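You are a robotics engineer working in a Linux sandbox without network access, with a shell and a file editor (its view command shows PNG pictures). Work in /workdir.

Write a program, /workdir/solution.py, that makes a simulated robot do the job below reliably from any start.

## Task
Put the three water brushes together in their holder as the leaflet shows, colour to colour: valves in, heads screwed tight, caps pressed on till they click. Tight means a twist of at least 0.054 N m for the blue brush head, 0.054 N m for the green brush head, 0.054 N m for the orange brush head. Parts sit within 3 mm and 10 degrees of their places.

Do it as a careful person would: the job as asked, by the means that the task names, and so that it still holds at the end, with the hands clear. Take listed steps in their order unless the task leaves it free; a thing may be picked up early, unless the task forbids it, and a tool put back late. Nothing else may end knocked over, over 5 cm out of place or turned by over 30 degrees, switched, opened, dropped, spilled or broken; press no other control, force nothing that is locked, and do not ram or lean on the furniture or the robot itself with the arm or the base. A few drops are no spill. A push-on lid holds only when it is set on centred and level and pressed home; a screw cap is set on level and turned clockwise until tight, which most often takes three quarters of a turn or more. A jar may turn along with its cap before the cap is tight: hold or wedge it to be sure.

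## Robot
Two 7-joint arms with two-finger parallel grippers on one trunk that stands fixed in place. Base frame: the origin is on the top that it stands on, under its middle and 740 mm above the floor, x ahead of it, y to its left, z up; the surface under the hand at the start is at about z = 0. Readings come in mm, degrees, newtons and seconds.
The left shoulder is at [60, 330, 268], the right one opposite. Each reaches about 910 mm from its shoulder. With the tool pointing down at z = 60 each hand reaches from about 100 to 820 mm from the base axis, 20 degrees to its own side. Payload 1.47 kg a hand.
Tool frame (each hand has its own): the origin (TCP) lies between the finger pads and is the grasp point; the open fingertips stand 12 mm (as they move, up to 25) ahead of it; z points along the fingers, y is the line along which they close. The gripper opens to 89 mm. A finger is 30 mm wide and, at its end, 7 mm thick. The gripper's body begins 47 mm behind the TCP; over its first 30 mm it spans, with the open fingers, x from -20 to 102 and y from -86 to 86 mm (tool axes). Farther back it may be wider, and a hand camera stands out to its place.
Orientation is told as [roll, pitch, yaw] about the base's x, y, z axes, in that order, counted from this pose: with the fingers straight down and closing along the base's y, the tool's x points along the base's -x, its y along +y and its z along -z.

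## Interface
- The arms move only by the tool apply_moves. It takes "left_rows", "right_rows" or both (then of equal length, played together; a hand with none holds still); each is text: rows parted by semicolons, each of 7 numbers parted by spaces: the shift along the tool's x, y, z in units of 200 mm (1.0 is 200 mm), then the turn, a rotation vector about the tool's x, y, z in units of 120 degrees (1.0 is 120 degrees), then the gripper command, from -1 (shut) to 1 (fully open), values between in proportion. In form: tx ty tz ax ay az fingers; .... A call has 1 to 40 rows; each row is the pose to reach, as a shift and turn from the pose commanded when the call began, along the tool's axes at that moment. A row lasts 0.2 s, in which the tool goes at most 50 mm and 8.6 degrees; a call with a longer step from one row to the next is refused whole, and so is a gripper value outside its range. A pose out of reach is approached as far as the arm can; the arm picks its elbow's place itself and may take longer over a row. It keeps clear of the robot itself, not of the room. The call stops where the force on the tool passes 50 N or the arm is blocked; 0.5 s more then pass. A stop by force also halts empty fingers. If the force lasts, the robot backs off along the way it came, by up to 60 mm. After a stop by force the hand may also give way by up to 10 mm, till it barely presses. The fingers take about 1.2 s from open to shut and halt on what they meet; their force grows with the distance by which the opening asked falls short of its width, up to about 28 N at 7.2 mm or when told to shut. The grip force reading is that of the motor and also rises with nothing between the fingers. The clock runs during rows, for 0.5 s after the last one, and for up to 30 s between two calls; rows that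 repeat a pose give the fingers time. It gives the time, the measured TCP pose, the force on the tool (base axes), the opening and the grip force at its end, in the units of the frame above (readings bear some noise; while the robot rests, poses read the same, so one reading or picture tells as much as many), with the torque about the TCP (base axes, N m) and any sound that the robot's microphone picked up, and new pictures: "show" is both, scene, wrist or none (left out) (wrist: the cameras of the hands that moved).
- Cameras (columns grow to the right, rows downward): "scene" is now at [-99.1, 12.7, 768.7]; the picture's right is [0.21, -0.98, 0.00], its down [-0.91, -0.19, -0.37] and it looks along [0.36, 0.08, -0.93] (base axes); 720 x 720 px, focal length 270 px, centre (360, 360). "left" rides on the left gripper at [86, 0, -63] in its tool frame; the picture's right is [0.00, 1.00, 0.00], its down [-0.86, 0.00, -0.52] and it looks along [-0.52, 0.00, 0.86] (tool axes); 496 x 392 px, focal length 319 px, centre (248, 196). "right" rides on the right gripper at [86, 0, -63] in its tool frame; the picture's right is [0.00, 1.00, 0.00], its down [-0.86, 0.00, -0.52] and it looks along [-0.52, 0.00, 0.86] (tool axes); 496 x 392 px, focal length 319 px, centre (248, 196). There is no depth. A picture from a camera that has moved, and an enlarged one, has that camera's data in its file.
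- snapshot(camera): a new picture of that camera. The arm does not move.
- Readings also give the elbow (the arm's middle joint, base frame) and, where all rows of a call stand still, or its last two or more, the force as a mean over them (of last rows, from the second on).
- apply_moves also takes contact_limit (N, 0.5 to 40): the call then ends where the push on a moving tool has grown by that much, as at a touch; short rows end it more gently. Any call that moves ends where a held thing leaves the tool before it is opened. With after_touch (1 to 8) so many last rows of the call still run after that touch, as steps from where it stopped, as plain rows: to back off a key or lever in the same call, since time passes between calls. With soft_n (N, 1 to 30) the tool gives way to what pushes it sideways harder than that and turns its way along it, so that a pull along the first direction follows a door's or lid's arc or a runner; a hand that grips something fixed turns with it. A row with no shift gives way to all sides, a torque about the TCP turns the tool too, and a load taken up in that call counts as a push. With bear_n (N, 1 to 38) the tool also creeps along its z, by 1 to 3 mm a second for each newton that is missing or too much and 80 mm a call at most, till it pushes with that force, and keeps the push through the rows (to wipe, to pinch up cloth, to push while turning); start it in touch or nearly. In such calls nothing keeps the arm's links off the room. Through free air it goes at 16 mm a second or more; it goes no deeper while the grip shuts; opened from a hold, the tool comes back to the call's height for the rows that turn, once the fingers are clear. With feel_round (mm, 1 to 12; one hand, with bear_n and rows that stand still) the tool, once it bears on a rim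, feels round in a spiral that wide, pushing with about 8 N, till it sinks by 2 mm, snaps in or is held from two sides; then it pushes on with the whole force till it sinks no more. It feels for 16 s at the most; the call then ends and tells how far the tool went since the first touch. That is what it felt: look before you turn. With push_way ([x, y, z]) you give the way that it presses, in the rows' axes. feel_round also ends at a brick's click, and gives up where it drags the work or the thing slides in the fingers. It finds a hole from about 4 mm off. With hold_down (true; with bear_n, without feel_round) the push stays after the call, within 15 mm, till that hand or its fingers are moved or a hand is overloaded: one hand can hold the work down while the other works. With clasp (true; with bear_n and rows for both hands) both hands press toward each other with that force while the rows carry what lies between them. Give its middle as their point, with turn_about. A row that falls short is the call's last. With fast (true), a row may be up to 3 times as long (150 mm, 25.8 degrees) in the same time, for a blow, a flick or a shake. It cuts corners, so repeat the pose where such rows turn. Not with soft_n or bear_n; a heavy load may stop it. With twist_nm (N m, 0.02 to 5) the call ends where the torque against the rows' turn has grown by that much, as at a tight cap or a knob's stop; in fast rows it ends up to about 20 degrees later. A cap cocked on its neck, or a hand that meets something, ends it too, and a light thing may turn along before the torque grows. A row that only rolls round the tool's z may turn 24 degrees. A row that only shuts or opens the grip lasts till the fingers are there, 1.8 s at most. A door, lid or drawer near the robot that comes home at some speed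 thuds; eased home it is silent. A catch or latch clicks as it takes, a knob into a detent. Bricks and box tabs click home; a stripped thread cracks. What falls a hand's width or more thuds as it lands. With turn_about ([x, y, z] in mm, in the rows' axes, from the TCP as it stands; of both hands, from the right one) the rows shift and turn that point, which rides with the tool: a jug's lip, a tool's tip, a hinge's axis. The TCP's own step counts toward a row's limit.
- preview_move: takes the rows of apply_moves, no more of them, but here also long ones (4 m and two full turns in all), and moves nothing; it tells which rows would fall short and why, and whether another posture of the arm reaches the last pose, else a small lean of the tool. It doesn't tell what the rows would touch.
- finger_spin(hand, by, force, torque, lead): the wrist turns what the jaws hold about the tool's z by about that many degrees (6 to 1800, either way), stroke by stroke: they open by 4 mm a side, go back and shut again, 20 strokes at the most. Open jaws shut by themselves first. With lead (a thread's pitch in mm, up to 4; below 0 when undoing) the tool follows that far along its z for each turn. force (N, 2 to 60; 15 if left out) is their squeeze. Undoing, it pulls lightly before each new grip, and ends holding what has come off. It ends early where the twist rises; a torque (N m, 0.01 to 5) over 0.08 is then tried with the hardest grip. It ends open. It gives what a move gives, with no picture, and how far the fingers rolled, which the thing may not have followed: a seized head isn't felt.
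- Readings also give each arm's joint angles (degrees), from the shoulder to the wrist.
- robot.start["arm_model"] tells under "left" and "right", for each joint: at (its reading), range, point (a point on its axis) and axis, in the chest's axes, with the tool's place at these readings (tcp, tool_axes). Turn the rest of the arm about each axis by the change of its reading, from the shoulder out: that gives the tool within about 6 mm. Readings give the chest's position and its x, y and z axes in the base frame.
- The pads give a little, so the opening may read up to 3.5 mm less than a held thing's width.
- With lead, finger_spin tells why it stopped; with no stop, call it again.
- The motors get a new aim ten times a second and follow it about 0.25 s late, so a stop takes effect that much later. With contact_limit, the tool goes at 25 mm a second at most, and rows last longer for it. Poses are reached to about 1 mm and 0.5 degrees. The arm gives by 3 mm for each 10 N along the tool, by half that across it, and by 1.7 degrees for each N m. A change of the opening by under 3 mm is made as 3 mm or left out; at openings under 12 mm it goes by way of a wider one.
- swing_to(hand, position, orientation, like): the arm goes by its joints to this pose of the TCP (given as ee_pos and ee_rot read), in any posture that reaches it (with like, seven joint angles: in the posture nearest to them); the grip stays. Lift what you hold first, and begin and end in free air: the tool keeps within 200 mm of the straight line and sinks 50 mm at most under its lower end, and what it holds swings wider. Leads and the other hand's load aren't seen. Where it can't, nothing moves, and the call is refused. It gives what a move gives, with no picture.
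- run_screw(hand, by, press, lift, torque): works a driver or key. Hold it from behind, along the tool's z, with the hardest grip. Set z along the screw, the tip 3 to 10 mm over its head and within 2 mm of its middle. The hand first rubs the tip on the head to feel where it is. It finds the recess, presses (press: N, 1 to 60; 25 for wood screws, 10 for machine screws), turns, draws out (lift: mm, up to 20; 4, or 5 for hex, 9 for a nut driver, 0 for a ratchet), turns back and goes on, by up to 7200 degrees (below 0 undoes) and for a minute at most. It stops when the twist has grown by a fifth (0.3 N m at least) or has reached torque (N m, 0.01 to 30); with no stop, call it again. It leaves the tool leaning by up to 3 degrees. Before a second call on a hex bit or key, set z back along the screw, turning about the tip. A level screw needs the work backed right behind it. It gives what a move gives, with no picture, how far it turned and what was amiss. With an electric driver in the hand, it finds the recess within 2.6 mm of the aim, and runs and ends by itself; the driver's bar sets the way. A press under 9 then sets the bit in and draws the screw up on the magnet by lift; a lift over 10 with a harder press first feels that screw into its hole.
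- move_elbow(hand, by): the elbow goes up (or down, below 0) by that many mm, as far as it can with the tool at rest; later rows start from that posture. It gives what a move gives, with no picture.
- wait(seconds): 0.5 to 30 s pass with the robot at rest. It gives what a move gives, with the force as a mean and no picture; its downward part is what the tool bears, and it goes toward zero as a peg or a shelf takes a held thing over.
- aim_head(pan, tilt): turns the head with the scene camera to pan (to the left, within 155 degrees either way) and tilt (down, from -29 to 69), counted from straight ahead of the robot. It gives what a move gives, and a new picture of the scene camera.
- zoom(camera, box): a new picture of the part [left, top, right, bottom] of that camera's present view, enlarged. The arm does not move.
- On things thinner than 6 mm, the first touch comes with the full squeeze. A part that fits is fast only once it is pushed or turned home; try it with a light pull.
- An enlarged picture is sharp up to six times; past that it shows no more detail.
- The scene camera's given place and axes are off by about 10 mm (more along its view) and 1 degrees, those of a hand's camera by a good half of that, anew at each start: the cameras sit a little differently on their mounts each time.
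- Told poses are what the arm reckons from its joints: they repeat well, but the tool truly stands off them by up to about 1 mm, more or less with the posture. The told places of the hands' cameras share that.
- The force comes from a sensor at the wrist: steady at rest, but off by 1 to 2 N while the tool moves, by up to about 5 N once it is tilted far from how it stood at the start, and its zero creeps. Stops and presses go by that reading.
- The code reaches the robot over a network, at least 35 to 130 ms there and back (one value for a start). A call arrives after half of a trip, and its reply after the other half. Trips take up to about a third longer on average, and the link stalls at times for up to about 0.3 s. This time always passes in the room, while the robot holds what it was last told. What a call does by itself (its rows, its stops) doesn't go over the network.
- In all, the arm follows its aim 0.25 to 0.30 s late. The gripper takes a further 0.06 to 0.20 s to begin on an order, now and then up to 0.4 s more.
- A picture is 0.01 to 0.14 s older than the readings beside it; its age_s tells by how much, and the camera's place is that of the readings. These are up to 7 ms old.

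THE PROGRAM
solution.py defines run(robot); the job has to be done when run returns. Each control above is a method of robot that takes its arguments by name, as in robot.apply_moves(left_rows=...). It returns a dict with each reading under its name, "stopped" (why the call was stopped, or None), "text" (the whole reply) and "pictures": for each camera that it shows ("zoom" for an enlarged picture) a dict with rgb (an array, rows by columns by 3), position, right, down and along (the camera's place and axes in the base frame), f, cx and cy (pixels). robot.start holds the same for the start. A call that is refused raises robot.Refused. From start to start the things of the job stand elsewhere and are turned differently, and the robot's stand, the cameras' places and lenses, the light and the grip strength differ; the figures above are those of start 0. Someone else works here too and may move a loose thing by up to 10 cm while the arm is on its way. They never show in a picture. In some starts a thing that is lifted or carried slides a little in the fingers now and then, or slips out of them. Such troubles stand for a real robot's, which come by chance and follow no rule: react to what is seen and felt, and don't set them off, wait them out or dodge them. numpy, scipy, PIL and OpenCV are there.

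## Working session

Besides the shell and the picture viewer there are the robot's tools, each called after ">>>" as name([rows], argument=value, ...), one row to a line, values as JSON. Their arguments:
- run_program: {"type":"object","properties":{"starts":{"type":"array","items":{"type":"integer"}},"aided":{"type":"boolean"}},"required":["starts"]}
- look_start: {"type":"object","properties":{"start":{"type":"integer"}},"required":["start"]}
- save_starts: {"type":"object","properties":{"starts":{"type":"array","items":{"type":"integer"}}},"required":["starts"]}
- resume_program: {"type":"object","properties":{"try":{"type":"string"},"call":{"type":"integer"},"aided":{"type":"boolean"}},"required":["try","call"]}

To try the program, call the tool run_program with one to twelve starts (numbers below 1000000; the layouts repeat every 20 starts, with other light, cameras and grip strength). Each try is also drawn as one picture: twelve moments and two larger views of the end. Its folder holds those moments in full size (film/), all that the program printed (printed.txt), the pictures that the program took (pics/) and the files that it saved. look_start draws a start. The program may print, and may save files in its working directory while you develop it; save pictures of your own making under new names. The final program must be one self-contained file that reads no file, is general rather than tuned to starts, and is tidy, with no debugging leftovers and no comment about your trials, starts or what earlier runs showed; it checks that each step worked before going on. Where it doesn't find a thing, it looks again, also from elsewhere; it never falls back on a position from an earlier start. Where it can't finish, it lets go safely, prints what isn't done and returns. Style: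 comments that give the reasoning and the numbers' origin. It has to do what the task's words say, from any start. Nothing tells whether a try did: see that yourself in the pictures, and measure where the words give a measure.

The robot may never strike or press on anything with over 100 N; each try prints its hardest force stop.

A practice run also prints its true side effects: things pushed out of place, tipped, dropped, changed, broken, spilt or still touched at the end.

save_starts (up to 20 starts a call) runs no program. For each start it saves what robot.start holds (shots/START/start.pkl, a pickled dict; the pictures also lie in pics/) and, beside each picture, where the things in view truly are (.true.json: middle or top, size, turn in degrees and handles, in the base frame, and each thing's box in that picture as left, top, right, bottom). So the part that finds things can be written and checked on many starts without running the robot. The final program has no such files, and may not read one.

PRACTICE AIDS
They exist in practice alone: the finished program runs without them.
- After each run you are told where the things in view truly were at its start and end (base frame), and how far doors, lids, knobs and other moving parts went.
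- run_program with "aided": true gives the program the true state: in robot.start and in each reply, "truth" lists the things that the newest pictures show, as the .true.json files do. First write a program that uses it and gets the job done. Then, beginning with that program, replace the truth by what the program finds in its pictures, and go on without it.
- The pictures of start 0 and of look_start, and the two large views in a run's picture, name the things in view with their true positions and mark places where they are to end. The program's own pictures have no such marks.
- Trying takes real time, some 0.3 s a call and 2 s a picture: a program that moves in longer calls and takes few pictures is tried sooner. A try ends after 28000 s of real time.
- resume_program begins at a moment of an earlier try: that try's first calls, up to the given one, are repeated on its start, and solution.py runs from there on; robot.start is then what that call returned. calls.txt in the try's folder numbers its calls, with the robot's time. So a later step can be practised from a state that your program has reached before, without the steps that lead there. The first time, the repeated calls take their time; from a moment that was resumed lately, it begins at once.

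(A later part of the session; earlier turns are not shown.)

```bash
cd /workdir; cat src/f_picture.py src/g_see.py
```

```text
# ---------------------------------------------------------------------------------------------------
# Pictures, and fitting a known shape to them
# ---------------------------------------------------------------------------------------------------

# Colours as (log red/green, log blue/green) less the same of the table, which cancels the light's and the
# camera's cast. The holder's and the peg board's wood has the tint of the pale orange parts.
TINTS = {"table": [(0.01, -0.01), (-0.05, 0.06)], "white": [(-0.16, 0.19)],
         "pale orange": [(0.14, -0.15)], "deep orange": [(0.52, -0.5), (0.42, -0.27)],
         "pale green": [(-0.48, -0.06)], "deep green": [(-0.84, -0.35), (-0.7, -0.22)],
         "pale blue": [(-0.38, 0.47)], "deep blue": [(-0.58, 0.77), (-0.46, 0.67)]}


def tint(rgb):
    logs = np.log(rgb + 6)  # the 6 keeps the grain of dark pixels from looking like colour
    return logs[..., ::2] - logs[..., 1:2]


def ramp(value, low, high):
    return np.clip((value - low) / (high - low), 0, 1)


def disc(radius):
    return cv2.getStructuringElement(cv2.MORPH_ELLIPSE, (2 * int(radius) + 1,) * 2)


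class Picture:
    def __init__(self, data, hand):
        self.hand, self.rgb = hand, np.asarray(data["rgb"], np.float32)
        self.told = hand.camera_place(frame(data["position"], data["along"], data["right"]))
        self.focal, self.centre = data["f"], np.array([data["cx"], data["cy"]]) - 0.5
        self.size = np.array(self.rgb.shape[1::-1])
        self.root = np.sqrt(self.rgb)  # the grain is about even on this scale
        (boxes, balls), (more_boxes, more_balls) = hand.screens(own=True), hand.other.screens()
        self.opening, self.screens = hand.opening, (boxes + more_boxes, np.vstack([balls, more_balls]))

    @property
    def camera(self):
        return self.told @ self.hand.camera_error

    def project(self, points):
        camera = self.camera
        seen = (points - camera[:3, 3]) @ camera[:3, :3]
        return seen[..., :2] / np.maximum(seen[..., 2:], 1) * self.focal + self.centre

    def sample(self, image, pixels):
        pixels = pixels.astype(np.float32)
        return cv2.remap(image, pixels[..., 0], pixels[..., 1], cv2.INTER_LINEAR, borderMode=cv2.BORDER_REPLICATE)

    def inside(self, pixels):
        return ((pixels > 2) & (pixels < self.size - 3)).all(-1)

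    def likeness(self):
        """For each colour, how much each pixel looks like it, from 0 to 1."""
        smooth = cv2.GaussianBlur(self.rgb, (0, 0), 0.7 if self.focal < 500 else 1.2)
        tints = tint(smooth) - self.hand.table_tint
        odds = {name: np.exp(-np.min([np.linalg.norm(tints - t, axis=-1) for t in samples], 0) / 0.035)
                for name, samples in TINTS.items()}
        total = sum(odds.values())
        maps = {name: value / total for name, value in odds.items()}
        light = smooth.max(-1) / np.percentile(smooth.max(-1), 78)
        # A shadow on wood is as dark as a valve, but keeps the wood's tint.
        coolness = tints[..., 1] - tints[..., 0]
        maps["black"] = ramp(light, 0.75, 0.45) * ramp(coolness, 0.05, 0.2) * (maps["white"] + maps["table"]) ** 0.3
        maps["white"] = maps["white"] * ramp(light, 0.45, 0.75)
        maps["table"] = maps["table"] * ramp(light, 0.2, 0.35)
        maps["finger"] = ramp(smooth.mean(-1), 105, 60)
        # From afar a standing valve is a white dot about 5 pixels wide in a dark ring about 10 wide.
        level = np.log(self.rgb[..., 2] + 6)
        undotted = cv2.morphologyEx(level, cv2.MORPH_OPEN, disc(4))
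        ringed = np.minimum(level - undotted, 1.5 * cv2.morphologyEx(undotted, cv2.MORPH_BLACKHAT, disc(11)))
        maps["dot"] = cv2.dilate(ramp(ringed, 0.15, 0.6), disc(2))
        return {name: value.astype(np.float32) for name, value in maps.items()}

    def edges(self, pixels, normals, reach, colours):
        """Search along an outline's outward normals for where its colours end: the offsets, and how sure.

        The colour says which edge is meant; the sharpest change of the raw picture nearby says where it lies.
        """
        pitch = max(0.25, reach / 32)
        steps = np.arange(-reach - 4, reach + 4, pitch)
        lines = pixels[:, None] + normals[:, None] * steps[:, None]
        side = normals[:, None, ::-1] * (1, -1)

        def along(image):
            return np.mean([self.sample(image, lines + k * side) for k in (-1, 0, 1)], 0)

        def smoothed(profiles, width, order):
            return ndimage.gaussian_filter1d(profiles / pitch ** order, width / pitch, 1, order, mode="nearest")

        like = sum(along(self.likeness[name]) * (colours == name)[:, None] for name in set(colours))
        width = max(1.5, reach / 5)
        ending = np.maximum(-2.5 * width * smoothed(like, width, 1), 0)  # a full step gives about 1
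        ending += 0.1 * smoothed(like, width, 0)  # an edge against a like colour counts a little
        # Shadows and shading have soft edges; taking off the slope at a coarser scale leaves the sharp ones.
        raw, fine = along(self.root), max(0.7, pitch)
        change = 3 * fine * np.linalg.norm(smoothed(raw, fine, 1) - 0.8 * smoothed(raw, fine + 2.5, 1), axis=-1)
        score = (ending + 0.08) ** 0.6 * ramp(change, 0.05, 1.5) ** 0.6 * (np.abs(steps) <= reach)
        # The outline moves as a whole, so the edges near its best common slide are preferred.
        slides = np.reshape(np.meshgrid(*[np.linspace(-reach, reach, 21)] * 2), (2, -1))
        spread = ndimage.maximum_filter1d(score, 1 + 2 * int(max(1, reach / 8) / pitch), axis=1)
        index = np.clip(np.round((normals @ slides - steps[0]) / pitch).astype(int), 0, len(steps) - 1)
        merit = np.take_along_axis(spread, index, 1).sum(0) * (1 - 0.05 * (slides ** 2).sum(0) / reach ** 2)
        score /= 1 + ((steps - (normals @ slides[:, merit.argmax()])[:, None]) / max(1.5, reach / 3)) ** 2
        near = np.abs(steps - steps[score.argmax(1), None]) <= max(1, pitch)
        rows, best = np.arange(len(pixels)), np.clip((change * near).argmax(1), 1, len(steps) - 2)
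        a, b, c = (change[rows, best + k] for k in (-1, 0, 1))
        offsets = steps[best] + pitch * np.clip((a - c) / (2 * (a - 2 * b + c) - 1e-9), -1, 1)
        return offsets, ramp(ending[rows, best], -0.15, 0.25) * ramp(b, 0.08, 0.4)


def silhouette(pieces, place, picture):
    """Points along the outline of a body of convex pieces, with the outward normals in the picture."""
    hulls, result = [], []
    for _, corners in pieces:
        pixels = picture.project(carry(place, corners)).astype(np.float32)
        order = cv2.convexHull(pixels, returnPoints=False)[:, 0]
        hulls.append((corners[np.r_[order, order[0]]], pixels[np.r_[order, order[0]]]))
    for index, (corners, pixels) in enumerate(hulls):
        sides = np.diff(pixels, axis=0) + 1e-6
        run = np.r_[0, np.cumsum(np.linalg.norm(sides, axis=1))]
        count = int(np.clip(run[-1] / 4, 12, 110))
        at = (np.arange(count) + 0.5) * run[-1] / count
        points = np.column_stack([np.interp(at, run, c) for c in corners.T])
        normals = unit(sides[np.searchsorted(run, at) - 1, ::-1] * (1, -1))
        beyond = picture.project(carry(place, points)) + 1.5 * normals
        free = np.ones(count, bool)
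        for other, (_, hull) in enumerate(hulls):
            if other != index:
                outward = np.diff(hull, axis=0)[:, ::-1] * (1, -1)
                free &= (((beyond[:, None] - hull[:-1]) * outward).sum(-1) > 0).any(1)
        result.append((pieces[index][0], points[free], normals[free]))
    return result


class Sighting:
    """The edges that one picture shows near a model's outline, within a reach in mm."""

    def __init__(self, outline, place, picture, reach, hidden=None):
        self.picture = picture
        self.scale = picture.focal / max(np.linalg.norm(place[:3, 3] - picture.camera[:3, 3]), 100)
        self.noise = max(0.6, reach * self.scale / 4)
        pieces = outline(place, picture)
        colours = np.concatenate([[colour] * len(points) for colour, points, _ in pieces])
        points, normals = (np.vstack([piece[k] for piece in pieces]) for k in (1, 2))
        pixels = picture.project(carry(place, points))
        keep = picture.inside(pixels)
        if hidden is not None:
            keep &= ~hidden(carry(place, points), picture)
        self.points, self.pixels, self.normals, self.sure = points[keep], pixels[keep], normals[keep], np.zeros(0)
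        if keep.any():
            offsets, self.sure = picture.edges(self.pixels, self.normals, max(2.0, reach * self.scale), colours[keep])
            self.pixels += offsets[:, None] * self.normals

    def misses(self, place):
        return ((self.picture.project(carry(place, self.points)) - self.pixels) * self.normals).sum(1) / self.noise


def varied(place, change, pivot=0.0):
    """A pose shifted along its own axes and turned about a point on its z axis."""
    return place @ shift(*change[:3]) @ shift(z=pivot) @ turn(*change[3:]) @ shift(z=-pivot)


def least_misses(misses, sure, change, spread):
    """One robust Gauss-Newton step that also keeps the change within its spread; with the misses left."""
    now = misses(change)
    slopes = np.column_stack([(misses(change + 0.01 * e) - now) / 0.01 for e in np.eye(len(change))])
    step, stiffness = np.zeros(len(change)), np.asarray(spread, float) ** -2
    for _ in range(8):
        # Neighbouring edge points err together, so six of them count as one measurement.
        weights = sure / (1 + (now + slopes @ step) ** 2) / 6
        step = -np.linalg.solve(slopes.T @ (weights[:, None] * slopes) + np.diag(stiffness),
                                slopes.T @ (weights * now) + stiffness * change)
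    return change + step, now + slopes @ step


def fit(outline, start, pictures, spread, reaches, hidden=None, pivot=0.0, slack=0.7):
    """Move a model from its start pose till its outline lies on the edges in the pictures.

    outline(pose, picture) lists (colour, points, normals); spread says how far (mm along, degrees about the
    model's axes) the start may be off; each reach (mm) is one round of searching for the edges. Each
    picture may slide by about slack mm, as the arm truly stands off its told pose by up to 1 mm.
    Gives the pose, and the share of the outline that lies on an edge.
    """
    def places(c):
        place = varied(start, c[:6], pivot)
        return [shift(*p.told[:3, :2] @ slide) @ place for p, slide in zip(pictures, c[6:].reshape(-1, 2))]

    change, support = np.zeros(6 + 2 * len(pictures)), 0.0
    for reach in reaches:
        seen = [Sighting(outline, place, picture, reach, hidden) for place, picture in zip(places(change), pictures)]
        sure = np.concatenate([[]] + [s.sure for s in seen])
        if len(sure) < 8:
            return start, 0.0
        change, left = least_misses(lambda c: np.concatenate([s.misses(p) for s, p in zip(seen, places(c))]),
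                                    sure, change, np.r_[spread, np.full(2 * len(pictures), slack)])
        support = np.mean(sure / (1 + (left / 1.5) ** 4))
    return varied(start, change[:6], pivot), support


def calibrate(hand, pictures, landmarks=(), hidden=None):
    """Find how the camera sits on its mount.

    The open fingers, whose place in the tool frame is known, fix it for things near the hand. Landmarks
    (outline, pose) that must stand still between the pictures fix its aim for things farther off.
    """
    y, tip = pictures[0].opening / 2, fingertip(pictures[0].opening)
    # The edges that stand against the background: the pad's end, its two long sides, the end's near side.
    edges = [((10, y, tip - 0.56), (-10, y, tip - 0.56), 12), ((-14.8, y, tip - 6), (-14.8, y, tip - 22), 12),
             ((16.1, y + 6.46, tip - 17), (16.1, y + 6.46, tip - 5), 12),
             ((15.1, y + 6, tip - 1.19), (15.1, y + 3, tip - 1.19), 3)]
    lines = [(np.linspace(a, b, n) * (1, side, 1), side) for a, b, n in edges for side in (-1, 1)]

    def fingers(place, picture):
        ways = [side * unit(np.diff(picture.project(p[:2]), axis=0)[0]) for p, side in lines]
        normals = [np.tile((-way[1], way[0]), (len(p), 1)) for way, (p, _) in zip(ways, lines)]
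        return [("finger", np.vstack([p for p, _ in lines]), np.vstack(normals))]

    # The fingers stand still in all pictures, while the background averages out.
    still = copy.copy(pictures[0])
    still.rgb, still.told = np.mean([p.rgb for p in pictures], 0), CAMERA_MOUNT
    still.root = np.sqrt(still.rgb)
    still.__dict__.pop("likeness", None)
    if not landmarks:  # a camera that sits far off would fit one finger only, so all its places are tried coarsely
        _, points, normals = fingers(None, still)[0]
        offsets = (np.indices((17, 17, 33)).reshape(3, -1).T - (8, 8, 16)) * 2.0
        pixels = still.project(points - offsets[:, None] @ still.camera[:3, :3].T)
        inner, outer = (still.sample(still.likeness["finger"], pixels + k * normals) for k in (-4, 4))
        hand.camera_error = hand.camera_error @ shift(*offsets[(inner - outer).sum(1).argmax()])
    models = [(fingers, np.eye(4), [still], None)] + [(*mark, pictures, hidden) for mark in landmarks]
    change = np.zeros(6 * len(models))
    change[:6] = np.r_[hand.camera_error[:3, 3], rotation_vector(hand.camera_error)]

    def places(c):
        hand.camera_error = varied(np.eye(4), c[:6])
        return [np.eye(4)] + [varied(place, c[6 * k + 6:6 * k + 12]) for k, (_, place) in enumerate(landmarks)]

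    def misses(c):
        return np.concatenate([s.misses(place) for place, some in zip(places(c), seen) for s in some])

    # The mount is specified to about 5 mm and half a degree; landmarks stand level on the table.
    spread = (5, 5, 8, 0.5, 0.5, 0.5) + (5, 5, 1, 0.1, 0.1, 2) * len(landmarks)
    for reach in (4, 3, 2, 1.5, 1, 0.6) if landmarks else (5, 3, 1.5, 0.8, 0.6):
        seen = [[Sighting(outline, place, p, reach if outline is not fingers or not landmarks else 0.6, hide)
                 for p in shown] for place, (outline, _, shown, hide) in zip(places(change), models)]
        sure = np.concatenate([s.sure * (4 if s.picture is still else 1) for some in seen for s in some])
        change, _ = least_misses(misses, sure, change, spread)
    return places(change)[1:]


# ---------------------------------------------------------------------------------------------------
# Finding things on the table
# ---------------------------------------------------------------------------------------------------

MAP_POINTS = MAP_CORNER + MAP_CELL * np.moveaxis(np.indices(MAP_SHAPE), 0, -1)
# The holder's frame lies in its top, at the middle socket, with the colour patches on the -x side.
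PATCHES = [("deep " + colour, box_corners((6.5, 16, 0)) + (-17.5, (k - 1) * SOCKET_PITCH, 0))
           for k, colour in enumerate(COLOURS)]
BOARD = [("pale orange", box_corners(BOARD_HALF))]


def outline_of(pieces, mark=None):
    def outline(place, picture):
        found = silhouette(pieces, place, picture)
        if mark is not None and unit(picture.camera[:3, 3] - carry(place, mark[1])[0]) @ place[:3, 2] > 0.4:
            found += silhouette([mark], place, picture)
        return found
    return outline


class PlanView:
    """Wide pictures laid on a surface over the map, given by its heights."""

    def __init__(self, pictures, heights, world):
        self.points = np.dstack([MAP_POINTS, np.broadcast_to(heights, MAP_SHAPE)])
        self.views = []
        for picture in pictures:
            pixels = picture.project(self.points).astype(np.float32)
            shown = picture.inside(pixels)
            hidden = shown[2::4, 2::4].copy()  # every fourth cell is enough to find what is hidden
            hidden[hidden] = world.hidden(self.points[2::4, 2::4][hidden], picture)
            hidden = cv2.resize(hidden.astype(np.uint8), MAP_SHAPE[::-1], interpolation=cv2.INTER_NEAREST)
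            self.views.append((picture, pixels, shown & (cv2.dilate(hidden, disc(2)) == 0)))
        self.count = np.sum([shown for _, _, shown in self.views], 0)

    def each(self, colour):
        return [picture.sample(picture.likeness[colour], pixels) * shown for picture, pixels, shown in self.views]

    def mean(self, colour):
        return (np.sum(self.each(colour), 0) / (self.count + 0.3)).astype(np.float32)


def best_match(pieces, maps, yaws):
    """Where the pieces, seen from above, are most filled with their colours and least surrounded by them.

    Gives each cell's best score, up to 1, and the yaw that has it.
    """
    size = int(max(np.linalg.norm(corners[:, :2], axis=1).max() for _, corners in pieces) / MAP_CELL) + 6
    scores = []
    for yaw in yaws:
        parts = []
        for colour in maps:
            inner = np.zeros((2 * size + 1,) * 2, np.uint8)
            for corners in (corners for name, corners in pieces if name == colour):
                cells = carry(turn(z=yaw), corners)[:, 1::-1] / MAP_CELL + size
                cv2.fillConvexPoly(inner, cv2.convexHull(np.round(cells * 16).astype(np.int32)), 1, shift=4)
            around = cv2.dilate(inner, disc(8 / MAP_CELL)) - cv2.dilate(inner, disc(2 / MAP_CELL))
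            parts.append(cv2.filter2D(maps[colour], -1, inner / inner.sum() - around / around.sum()))
        scores.append(np.min(parts, 0))
    return np.max(scores, 0), np.asarray(yaws)[np.argmax(scores, 0)]


def find_fixture(pieces, height, pictures, world, yaws):
    """The pose of a large thing that stands level, or None."""
    view = PlanView(pictures, height, world)
    score, yaw = best_match(pieces, {colour: view.mean(colour) for colour, _ in pieces}, yaws)
    cell = np.unravel_index(score.argmax(), MAP_SHAPE)
    start = shift(*MAP_POINTS[cell], height) @ turn(z=yaw[cell])
    place, support = fit(outline_of(pieces), start, pictures, (6, 6, 0.5, 0.1, 0.1, 4), (7, 5, 3, 2), world.hidden)
    return place if score.max() > 0.25 and support > 0.3 else None


def add_holder(world, place):
    world.holder = place
    world.boxes["holder"] = (place @ shift(z=-HOLDER_HALF[2]), HOLDER_HALF)
    for side in (-1, 1):  # the metal tabs by which it is bolted down, and their bolts
        foot = place @ shift(0, side * (HOLDER_HALF[1] + 10), -2 * HOLDER_HALF[2])
        world.boxes[f"tab {side}"], world.boxes[f"bolt {side}"] = (foot, (11, 10, 2.5)), (foot, (4, 4, 6))


def add_board(world, place, pictures):
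    """The peg board has a row of holes, a row of thin pegs and a row of thick ones."""
    def darkness(side):
        holes = carry(place, [(side * PEG_PITCH, k * PEG_PITCH, BOARD_HALF[2]) for k in (-1, 0, 1)])[None]
        return sum((p.sample(p.rgb, p.project(holes)).sum(-1) * p.inside(p.project(holes))).sum() for p in pictures)

    world.boxes["board"] = (place, BOARD_HALF)
    for row, k in itertools.product((0, max((-1, 1), key=darkness)), (-1, 0, 1)):
        peg = place @ shift(row * PEG_PITCH, k * PEG_PITCH, -BOARD_HALF[2])
        world.boxes[f"peg {abs(row)} {k}"] = (peg, (6.5, 6.5, PEG_TOP) if row else (5, 5, PEG_TOP))


def map_table(world, pictures):
    """Where the pictures show bare table; it ends at the walls."""
    bare = np.any([cv2.blur(value, (3, 3)) > 0.6 for value in PlanView(pictures, 0, world).each("table")], 0)
    labels, _ = ndimage.label(cv2.morphologyEx(bare.astype(np.uint8), cv2.MORPH_OPEN, disc(6 / MAP_CELL)))
    world.bare = labels == np.bincount(labels[labels > 0]).argmax()
    for axis in (0, 1):
        world.walls[axis] = MAP_CORNER[axis] + MAP_CELL * np.flatnonzero(world.bare.sum(1 - axis) > 15).max() - 6
    world.floor = 0.0
    map_clutter(world)


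def map_clutter(world):
    """Whatever is neither bare table nor known is clutter, unless it is as small as a loose part."""
    world.boxes.pop("easel", None)
    points = np.dstack([MAP_POINTS, np.full(MAP_SHAPE, 8.0)])
    known = world.bare | (world.box_distance(points) < 25) | (world.part_distance(points) < 5)
    for pedestal in world.pedestals:
        known |= np.linalg.norm(MAP_POINTS - pedestal[:2], axis=-1) < 90
    clutter = cv2.morphologyEx((~known).astype(np.uint8), cv2.MORPH_OPEN, disc(26 / MAP_CELL))
    clutter = cv2.dilate(clutter, disc(16 / MAP_CELL)).astype(bool) & ~known  # gives back the rounded corners
    world.bare |= known & (world.part_distance(points) < 5)
    world.clutter = MAP_CELL * (ndimage.distance_transform_edt(~clutter) - ndimage.distance_transform_edt(clutter))
    # The leaflet's easel, 420 wide, leans back from the robot, but its sides rise straight up.
    score, yaw = best_match([("easel", box_corners((50, 210, 0)))], {"easel": np.float32(clutter)}, range(-30, 31, 2))
    cell = np.unravel_index((score * (MAP_POINTS < world.walls - 20).all(-1)).argmax(), MAP_SHAPE)
    if score[cell] > 0.4:
        front = shift(*MAP_POINTS[cell]) @ turn(z=yaw[cell]) @ shift(x=-55)
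        world.boxes["easel"] = (front @ turn(y=22) @ shift(50, 0, 152), (50, 218, 152))


def resting_poses(shape, foot, yaws):
    """How a part may rest over this point of the ground: lying (a head on its base and tip), or standing."""
    axes = [heading(yaw) - UP * np.sin(np.radians(shape.droop)) for yaw in yaws]
    lying = [frame(foot + UP * shape.rest_height, axis, UP) for axis in axes]
    standing = [frame(foot + UP * shape.length / 2, way * UP, heading(yaws[0])) for way in shape.stands]
    return [place @ shift(z=-shape.length / 2) for place in lying + standing]


class Search:
    """Looks for parts in wide pictures, on the table and on top of the peg board and the holder."""

    def __init__(self, pictures, world):
        self.pictures, self.world = pictures, world
        self.ground = world.ground(MAP_POINTS)
        self.low, self.high = (PlanView(pictures, self.ground + z, world) for z in (8, 18))
        # A part that lies close by clutter is at first taken for a piece of it, so its fringe counts half.
        fringe = (world.clutter > -18) & (world.clutter < 5) & ((world.walls - MAP_POINTS).min(-1) > 5)
        self.open = np.maximum(world.fixed_distance(self.low.points) > 1, 0.5 * fringe).astype(np.float32)

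    def spots(self, part):
        """Where there is something of the part's colour and size: (score, foot, yaw), the best first."""
        shape, found = part.shape, []
        lying = resting_poses(shape, np.zeros(3), [0])[0]
        cues = [([(colour, carry(lying, corners)) for colour, corners in shape.pieces], self.low, 1.0)]
        if shape.mark:  # upright, upside down or lying; dark specks are many, so the white dot counts most
            cues = [([("dot", ring(4, 0))], self.high, 1.0), ([("black", ring(4.5, 0))], self.low, 0.8),
                    (cues[0][0], self.low, 0.7)]
        others = np.minimum(*(self.world.part_distance(view.points, part) for view in (self.low, self.high)))
        odds = self.open * (others > 3)
        # The bolts of the arms' flanges look like valves, and what has deceived before may do so again.
        doubts = [(pedestal, 80) for pedestal in self.world.pedestals] + [(place, 15) for place in part.decoys]
        odds[np.any([np.linalg.norm(MAP_POINTS - place[:2], axis=-1) < radius for place, radius in doubts], 0)] *= 0.6
        for pieces, view, weight in cues:
            colour = pieces[0][0]
            score, yaw = best_match(pieces, {colour: view.mean(colour) * (self.open > 0)}, range(0, 360, 10))
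            score *= weight * odds
            for _ in range(5):
                cell = np.unravel_index(score.argmax(), MAP_SHAPE)
                found.append((score[cell], np.r_[MAP_POINTS[cell], self.ground[cell]], yaw[cell]))
                score[np.linalg.norm(MAP_POINTS - MAP_POINTS[cell], axis=-1) < 5 + shape.length / 3] = 0
        found.sort(key=lambda spot: -spot[0])
        return [spot for k, spot in enumerate(found)
                if spot[0] > 0.1 and all(np.linalg.norm(spot[1] - better[1]) > 8 for better in found[:k])]


def fit_part(part, start, pictures, hidden, spread, reaches, slack=0.7):
    """Fit a part that may be off by spread = (mm level, mm in height, degrees)."""
    shape, (level, height, lean) = part.shape, spread
    moves = np.where(np.abs(start[2, :3]) > 0.7, height, level)
    return fit(outline_of(shape.pieces, shape.mark), start, pictures,
               (*moves, lean, lean, lean / 3 if shape.square else 1e-3), reaches, hidden, shape.length / 2, slack)


def likeliest(part, fits):
    # From above a valve's outline fits as well upside down, but upright it accounts for the dot too.
    return max(fits, key=lambda found: found[1] + (0.04 * found[0][2, 2] if part.shape.mark else 0))


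def best_pose(part, foot, yaw, pictures, world, slack=0.7):
    """Try every way in which the part may rest there: the pose that fits best, and its support."""
    yaws = yaw + np.arange(0, 360, 60 if part.kind == "valve" else 180)
    pictures = [p for p in pictures if p.inside(p.project(foot))]
    fits = [fit_part(part, start, pictures, world.hidden, (4, 2, 10), (6, 4, 2.5, 1.5, 1, 0.7), slack)
            for start in resting_poses(part.shape, foot, yaws)]
    return likeliest(part, fits)


def bedded(shape, place, world):
    """A fitted pose set right by the rule that things rest on something, mostly in a usual way."""
    middle, axis = carry(place, [(0, 0, shape.length / 2)])[0], place[:3, 2]
    usual = max(resting_poses(shape, middle * (1, 1, 0), [np.degrees(np.arctan2(axis[1], axis[0]))]),
                key=lambda option: option[:3, 2] @ axis)
    if usual[:3, 2] @ axis > np.cos(np.radians(5)):
        place = pose(usual[:3, :3], middle) @ shift(z=-shape.length / 2)
    if not shape.square and abs(axis[2]) < 0.9:
        place = frame(place[:3, 3], place[:3, 2], UP)
    along = np.linspace(0, shape.length, 25)
    under = carry(place, along[:, None] * UP)
    gaps = under[:, 2] - shape.radius_at(along) * np.sqrt(1.001 - place[2, 2] ** 2) - world.ground(under[:, :2])
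    gap = gaps[gaps > -6].min(initial=6)
    return shift(z=-gap if gap < 3.5 else 0) @ place
```

```bash
cd /workdir; cat src/h_hand.py
```

```text
# ---------------------------------------------------------------------------------------------------
# Moving and looking with one hand
# ---------------------------------------------------------------------------------------------------

ELBOW_GAP = 30.0  # the robot picks the elbow's place itself, and knows nothing of the walls
LOOK_ASIDE = 25.0  # two pictures from this far to either side give the depth to a few tenths of a mm


class Hand:
    """One arm with its gripper and camera. Both hands share the dict of the latest readings."""

    def __init__(self, robot, name, readings, world):
        self.robot, self.name, self.readings, self.world = robot, name, readings, world
        self.arm = Arm(robot.start, name)
        self.other = None
        self.aim, self.order = self.tool, FULL_OPENING  # the pose and the opening that were asked for last
        self.held, self.in_hand = None, None  # the part in the fingers, and its pose in the tool frame
        self.way_out = None  # the pose to go back to while the fingers are down between things
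        self.dead_ends = np.zeros((0, 7))  # postures to which no way was found
        self.heard = ""  # the sounds during this hand's moves, since it was last cleared
        self.camera_error = np.eye(4)  # the camera's true pose in its told frame
        self.camera_offsets = collections.deque(maxlen=8)
        self.table_tint = np.zeros(2, np.float32)
        # An idle hand waits high in front of its own shoulder, where the other arm does not need to come.
        home = frame(self.arm.shoulder * (1, 1.03, 0) + (250, 0, 480), -UP, (1, 0, 0))
        postures, reached = self.arm.solve(home, self.arm.seeds(home))
        self.home = postures[np.where(reached, self.arm.strain(postures), np.inf).argmin()]

    def read(self, key):
        return np.array(self.readings[f"{self.name}_{key}"], float)

    @property
    def tool(self):
        return pose(Rotation.from_euler("xyz", self.read("ee_rot"), degrees=True).as_matrix() @ TOOL_DOWN,
                    self.read("ee_pos"))

    @property
    def q(self):
        return np.radians(self.read("joint angles"))

    @property
    def opening(self):
        return float(self.read("grip_width"))

    def call(self, method, towards=None, **arguments):
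        """One order to the robot; a refusal, or a stop that was not asked for, is a setback."""
        try:
            reply = getattr(self.robot, method)(**arguments)
        except self.robot.Refused as refusal:
            raise Refusal(f"the robot refused {method}: {refusal}") from None
        self.readings.update(reply)
        self.heard += str(reply.get("heard", ""))
        if towards is not None:
            self.follow_aim(towards, reply.get("stopped"))
        if self.held is not None and self.opening < 2 * self.held.shape.radius - 4.5:  # the pads give 3.5 mm
            part, self.held = self.held, None
            raise Setback(f"the {part} has slipped out of the fingers")
        if reply.get("stopped") and "asked" not in reply["stopped"]:
            raise Setback(reply["stopped"])
        return reply

    def follow_aim(self, goal, stopped):
        """Rows count from the pose last commanded. The tool scatters round it by 0.3 mm, so it is kept track of."""
        way, tool = inverse(self.aim) @ goal, self.tool
        if stopped and "row's line" in stopped:
            share = (inverse(self.aim) @ tool)[:3, 3] @ way[:3, 3] / (way[:3, 3] @ way[:3, 3] + 1e-9)
            goal = self.aim @ shift(*share * way[:3, 3]) @ turn(*share * rotation_vector(way))
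        elif stopped:
            goal = tool
        miss = inverse(goal) @ tool
        self.aim = goal if np.linalg.norm(np.r_[miss[:3, 3], rotation_vector(miss)]) < 2.5 else tool

    # Checking postures

    def load(self, opening=None):
        """The gripper and what it holds, as balls in the tool frame."""
        balls = gripper_balls(self.opening if opening is None else opening)
        if self.held is not None:
            balls = np.vstack([balls, carry_balls(self.in_hand, self.held.shape.balls)])
        return balls

    def body(self, q=None):
        tool, upper, lower = self.arm.balls((self.q if q is None else q)[None])
        return np.vstack([upper[0], lower[0], carry_balls(tool[0], thinned(self.load()))])

    def screens(self, own=False):
        """What of this arm hides things from the other camera, or from its own: (boxes, balls)."""
        tool, balls = self.tool, gripper_balls(self.opening)
        balls = balls[(balls[:, 3] > 6) & (balls[:, 3] < (20 if own else np.inf))]
        _, upper, lower = self.arm.balls(self.q[None])
        return ([(tool @ place, half) for place, half in finger_boxes(self.opening)],
                np.vstack([carry_balls(tool, balls), upper[0], lower[0]]))

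    def link_room(self, q, load, other):
        """How far the links stay from the room, and the whole arm from itself and from the other arm."""
        tool, upper, lower = self.arm.balls(q)
        gripper = carry_balls(tool, thinned(load))
        room = self.world.clearance(lower)
        # The upper arm stands on the table and can meet nothing low; only the walls count for it.
        for balls, gap in ((upper, 0), (upper[:, 8:], ELBOW_GAP), (lower[:, :4], ELBOW_GAP)):
            room = np.minimum(room, (self.world.walls - balls[..., :2] - balls[..., 3:]).min((1, 2)) - gap)
        moving = np.concatenate([upper[:, 4:], lower, gripper], 1)
        room = np.minimum(room, gap_between(moving, other) - self.world.arm_gap)
        # These are about the least gaps within the arm at which the robot still finds a way for a swing.
        own = np.minimum(gap_between(gripper, upper), gap_between(lower[:, -6:], upper) - 15)
        own = np.minimum(own, gap_between(gripper[:, gripper[0, :, 3] < 40], lower[:, :10]) + 5)
        return np.minimum(room, own / 3)

    def room(self, q, opening=None):
        """The clearance of the whole arm, with what it holds. The links, drawn amply, need a third as much."""
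        load = self.load(opening)
        return np.minimum(3 * self.link_room(q, load, self.other.body()),
                          self.world.clearance(carry_balls(self.arm.forward(q)[0], load), self.held))

    def postures(self, poses, load, other=None, least_room=0.0):
        """The easiest posture from which straight moves lead through all these poses, and its cost.

        The other arm is taken to be parked, unless its balls are given.
        """
        start, reached = self.arm.solve(poses[0], self.arm.seeds(poses[0]))
        start = q = start[reached & (np.abs(start[:, None] - self.dead_ends).max(-1) > 0.5).all(1)]
        cost, other = np.zeros(len(q)), self.other.body(self.other.home) if other is None else other
        for goal in poses:
            if np.isinf(cost).all():
                return None, np.inf
            after, reached = self.arm.solve(goal, q, rounds=8)
            room = self.link_room(after, load, other)
            strain = self.arm.strain(after) + np.maximum(0, 1 - room / 30) * 2
            # Joints that race during a short move betray a singular posture.
            strain += np.maximum(0, np.abs(after - q).max(1) - 0.45) * 6
            cost, q = np.maximum(cost, np.where(reached & (room > least_room), strain, np.inf)), after
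        return (None, np.inf) if np.isinf(cost).all() else (start[cost.argmin()], cost.min())

    # Moving

    def line(self, goal, step=40.0, degrees=8.0, rest=0, **limit):
        """Go straight to a pose and rest there for some rows; gives whether a limit stopped the move."""
        way = inverse(self.aim) @ goal
        move, spin = way[:3, 3], rotation_vector(way)
        count = int(np.clip(np.ceil(max(np.linalg.norm(move) / step, np.linalg.norm(spin) / degrees)), 1, 40 - rest))
        shares = np.minimum(np.arange(1, count + rest + 1) / count, 1)
        self.check_links([self.aim @ shift(*move * t) @ turn(*spin * t) for t in np.linspace(0, 1, 6)[1:]])
        rows = ";".join(" ".join(f"{v:.5f}" for v in (*move * t / 200, *spin * t / 120,
                                                       2 * self.order / FULL_OPENING - 1)) for t in shares)
        return bool(self.call("apply_moves", goal, **{f"{self.name}_rows": rows}, **limit)["stopped"])

    def check_links(self, poses):
        """Foresee the links on the way through these poses: the robot, like solve, turns its joints least."""
        path = [self.q[None]]
        for goal in poses:
            path.append(self.arm.solve(goal, path[-1], rounds=4)[0])
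        room = self.link_room(np.vstack(path), self.load(), self.other.body())
        if room.min() < min(room[0] - 3, -12):  # the gaps that are kept have 12 mm to spare
            raise DeadEnd("the arm would come too near to something")

    def reach(self, goal, **options):
        """Go straight to a pose, and make sure of being there: each stop lets the commanded pose creep a little."""
        for allowed in (0.9, 2):
            self.line(goal, rest=1, **options)
            if np.linalg.norm(self.tool[:3, 3] - goal[:3, 3]) < allowed:
                return
            self.aim = pose(self.aim[:3, :3], self.tool[:3, 3])
        raise Setback("the arm falls short of its aim")

    def grip(self, opening):
        self.order = float(np.clip(opening, 0, FULL_OPENING))
        self.call("apply_moves", **{f"{self.name}_rows": f"0 0 0 0 0 0 {2 * self.order / FULL_OPENING - 1:.4f}"})

    def route(self, goal):
        """Postures that lead to the goal by straight lines in joint space, with as much room as can be had.

        Trees of such lines grow from both ends till they meet: towards raised postures, then at random.
        """
        ends, chance = np.array([self.q, goal]), np.random.default_rng(0)
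        end_room, tools = self.room(ends), self.arm.forward(ends)[0]
        raised = np.vstack([self.arm.solve(shift(z=z) @ tools, ends)[0] for z in (70, 160, 260)])
        between = raised[2:4].mean(0)
        near = between + chance.normal(0, 0.45, (30, 7))
        far = raised[chance.integers(6, size=240)] + chance.normal(0, 1, (240, 7)) * chance.uniform(0.3, 1, (240, 1))
        targets = np.vstack([between, raised, self.home, near, far])
        targets = np.clip(targets, *(self.arm.ease + np.radians((9, -9))).T)

        def stretch(a, b):
            """How far it is clear from a towards b."""
            path = np.linspace(a, b, 3 + int(np.abs(a - b).max() / 0.07))
            # Where an end has less room than is wanted, the room has to grow as the arm leaves it.
            excused = (end_room - 2 + 2 * wanted * np.abs(path[:, None] - ends).max(-1)).min(1)
            return path[np.cumprod(self.room(path[1:]) >= np.minimum(wanted, excused[1:])).sum()]

        def grow(tree, target):
            branch = min(tree, key=lambda one: np.linalg.norm(one[-1] - target))
            tree.append(branch + [stretch(branch[-1], target)])
            return tree[-1][-1]

        def shortened(way):
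            last = len(way) - 1
            leap = next(k for k in range(last, 0, -1) if k == 1 or np.allclose(stretch(way[0], way[k]), way[k]))
            return [way[leap]] + (shortened(way[leap:]) if leap < last else [])

        # swing_to ends some degrees off the posture asked, which takes up to 12 mm.
        for wanted, tries in ((25, 40), (12, len(targets))) if end_room[1] > 0 else ():
            trees = [[[ends[0]]], [[goal]]]
            for k, target in enumerate([goal, *targets[:tries]]):
                tip = grow(trees[k % 2], target)
                if np.allclose(grow(trees[1 - k % 2], tip), tip):
                    return shortened(trees[0][-1] + trees[1][-1][-2::-1])
        raise DeadEnd("there is no clear way for the arm")

    def withdrawn(self, q, opening=None, way=UP):
        """The posture on this way from q from which the arm can swing: 30 mm clear, or as clear as may be."""
        tools = np.array([shift(*far * way) for far in range(0, 150, 20)]) @ self.arm.tool_at(q)
        postures, reached = self.arm.solve(tools, np.tile(q, (len(tools), 1)), rounds=12)
        room = self.room(postures, opening)
        open_way = np.cumprod(reached & np.isfinite(self.arm.strain(postures)) & (room > min(room[0], 8) - 2)) > 0
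        return postures[np.where(open_way, np.minimum(room, 30), -np.inf).argmax()] if open_way.any() else q

    def back_out(self):
        goal, self.way_out = self.way_out, None
        if goal is not None:
            with contextlib.suppress(DeadEnd):  # then the next journey begins by rising as far as there is room
                self.line(goal, step=12)

    def swing(self, goal, retries=2):
        """Swing straight in joint space; gives whether the arm has come out in this posture.

        The robot takes another way where the tool would stray 200 mm from its line or sag by 50 mm, and it
        tips a held thing evenly from the first slant to the last. So the way is halved till the pieces stay
        within half of those limits and 1.5 degrees of that slant. It is also halved if the robot refuses.
        """
        path, change = np.linspace(self.q, goal, 9), (np.abs(goal - self.q) * (1, 1, 1, 1, 1, 1, 0.4)).max()
        tools = self.arm.forward(path)[0]
        tcp, up = tools[:, :3, 3], tools[:, 2, :3]
        strays = np.linalg.norm(tcp - np.linspace(tcp[0], tcp[-1], 9), axis=1).max()
        slants = np.degrees(np.linalg.norm(up - unit(np.linspace(up[0], up[-1], 9)), axis=1).max())
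        if (change > 1.1 or strays > 100 or tcp[[0, -1], 2].min() - tcp[:, 2].min() > 25
                or (self.held is not None and slants > 1.5)):
            return self.swing(path[4], retries) and self.swing(goal, retries)
        if change > 0.01:
            angles = Rotation.from_matrix(tools[-1, :3, :3] @ TOOL_DOWN).as_euler("xyz", degrees=True)
            try:
                self.call("swing_to", towards=tools[-1], hand=self.name, position=tcp[-1].tolist(),
                          orientation=angles.tolist(), like=np.degrees(goal).tolist())
            except Refusal:
                if not retries:
                    raise
                return self.swing(path[4], retries - 1) and self.swing(goal, retries - 1)
        return np.abs(goal - self.q).max() < 0.4

    def travel(self, goal, opening=None):
        """Rise, set the opening of an empty hand in free air, swing over a posture, and sink to it."""
        self.back_out()
        self.glide(self.withdrawn(self.q, max(self.opening, opening or 0)))
        if opening is not None and abs(opening - self.order) > 0.5:
            self.grip(opening)
        above = self.withdrawn(goal)
        for _ in range(4):  # an arm that comes out of a swing otherwise than planned needs a new route
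            if all(self.swing(via) for via in self.route(above)) or self.distance_from(above) < 55:
                break
        else:
            raise Setback("the arm does not take the posture that was planned")
        self.glide(goal)

    def glide(self, q):
        tool = self.arm.tool_at(q)
        if np.linalg.norm(tool[:3, 3] - self.tool[:3, 3]) > 8:
            self.line(tool, step=25)

    def distance_from(self, q):
        """Postures are compared by their shape, as with the upper arm upright quite different angles give the same."""
        return np.linalg.norm(self.body(q) - self.body(), axis=1).max()

    def park(self):
        if self.distance_from(self.home) > 30:
            self.travel(self.home)

    def clear_the_way(self):
        """Park the other arm. If this one hems it in, this one leaves first; at worst they pass more closely."""
        for gap, hands in itertools.product((ARM_GAP, 33, 15), ([self.other], [self, self.other])):
            self.world.arm_gap = gap
            try:
                with contextlib.suppress(Setback):
                    for hand in hands:
                        hand.park()
                    return
            finally:
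                self.world.arm_gap = ARM_GAP
        raise Setback("the arms are in each other's way")

    def go_to(self, goal, opening=None):
        self.clear_the_way()
        try:
            self.travel(goal, opening)
        except DeadEnd:
            self.dead_ends = np.vstack([self.dead_ends, goal])
            raise

    # Looking

    def viewpoint(self, eye, target, other=None):
        """A posture that puts the camera at eye and aims it at target, with open fingers, and its cost."""
        load, best = gripper_balls(FULL_OPENING), (None, np.inf)
        for azimuth in range(0, 360, 30):
            tool = frame(eye, np.subtract(target, eye), heading(azimuth + 1)) @ inverse(CAMERA_MOUNT)
            if self.world.clearance(carry_balls(tool, load)) > 15:
                q, cost = self.postures([tool], load, other, least_room=9)
                if q is not None:
                    cost += 0.15 * np.abs(q - self.q).sum() + 2 * (1 + tool[2, 2])
                    best = min(best, (q, cost), key=lambda option: option[1])
        return best

    def look_both_ways(self, around):
        """Enlarged pictures from either side of where the hand is, as far as there is room; it ends there again."""
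        middle, pictures = self.aim, []
        for side in (1, -1):
            tools = middle @ np.array([shift(y=side * LOOK_ASIDE * share) for share in (0, 1 / 3, 2 / 3, 1)])
            postures, reached = self.arm.solve(tools, np.tile(self.q, (4, 1)), rounds=6)
            free = np.cumprod((reached & (self.room(postures) > 4))[1:]).sum()
            self.line(tools[free], step=25, rest=1)
            pictures.append(self.picture(around))
        self.line(middle, step=25)
        return pictures

    def camera_place(self, told):
        """A picture's told place, moved to agree with the told poses of the tool, in which the hand is steered.

        The two stand 1 to 2 mm apart. The picture's own is the less noisy, so only the mean offset is taken off.
        """
        reckoned = self.tool @ CAMERA_MOUNT
        self.camera_offsets.append(np.r_[(reckoned - told)[:3, 3], rotation_vector(reckoned @ inverse(told))])
        offset = np.mean(self.camera_offsets, 0)
        return pose((turn(*offset[3:]) @ told)[:3, :3], told[:3, 3] + offset[:3])

    def picture(self, around=None):
        """A picture; given some points, an enlarged one that shows them all."""
        if around is None:
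            return Picture(self.call("snapshot", camera=self.name)["pictures"][self.name], self)
        whole = self.robot.start["pictures"][self.name]
        size = np.array(whole["rgb"].shape[1::-1])
        seen = carry(inverse(self.tool @ CAMERA_MOUNT @ self.camera_error), around)
        pixels = seen[:, :2] / np.maximum(seen[:, 2:], 1) * whole["f"] + size / 2
        half = size / 2 * np.clip((np.ptp(pixels, axis=0) / size).max(), 1 / 6, 1)  # sharp up to six times
        middle = np.clip((pixels.min(0) + pixels.max(0)) / 2, half, size - half)
        box = np.round([*(middle - half), *(middle + half)]).tolist()
        return Picture(self.call("zoom", camera=self.name, box=box)["pictures"]["zoom"], self)
```

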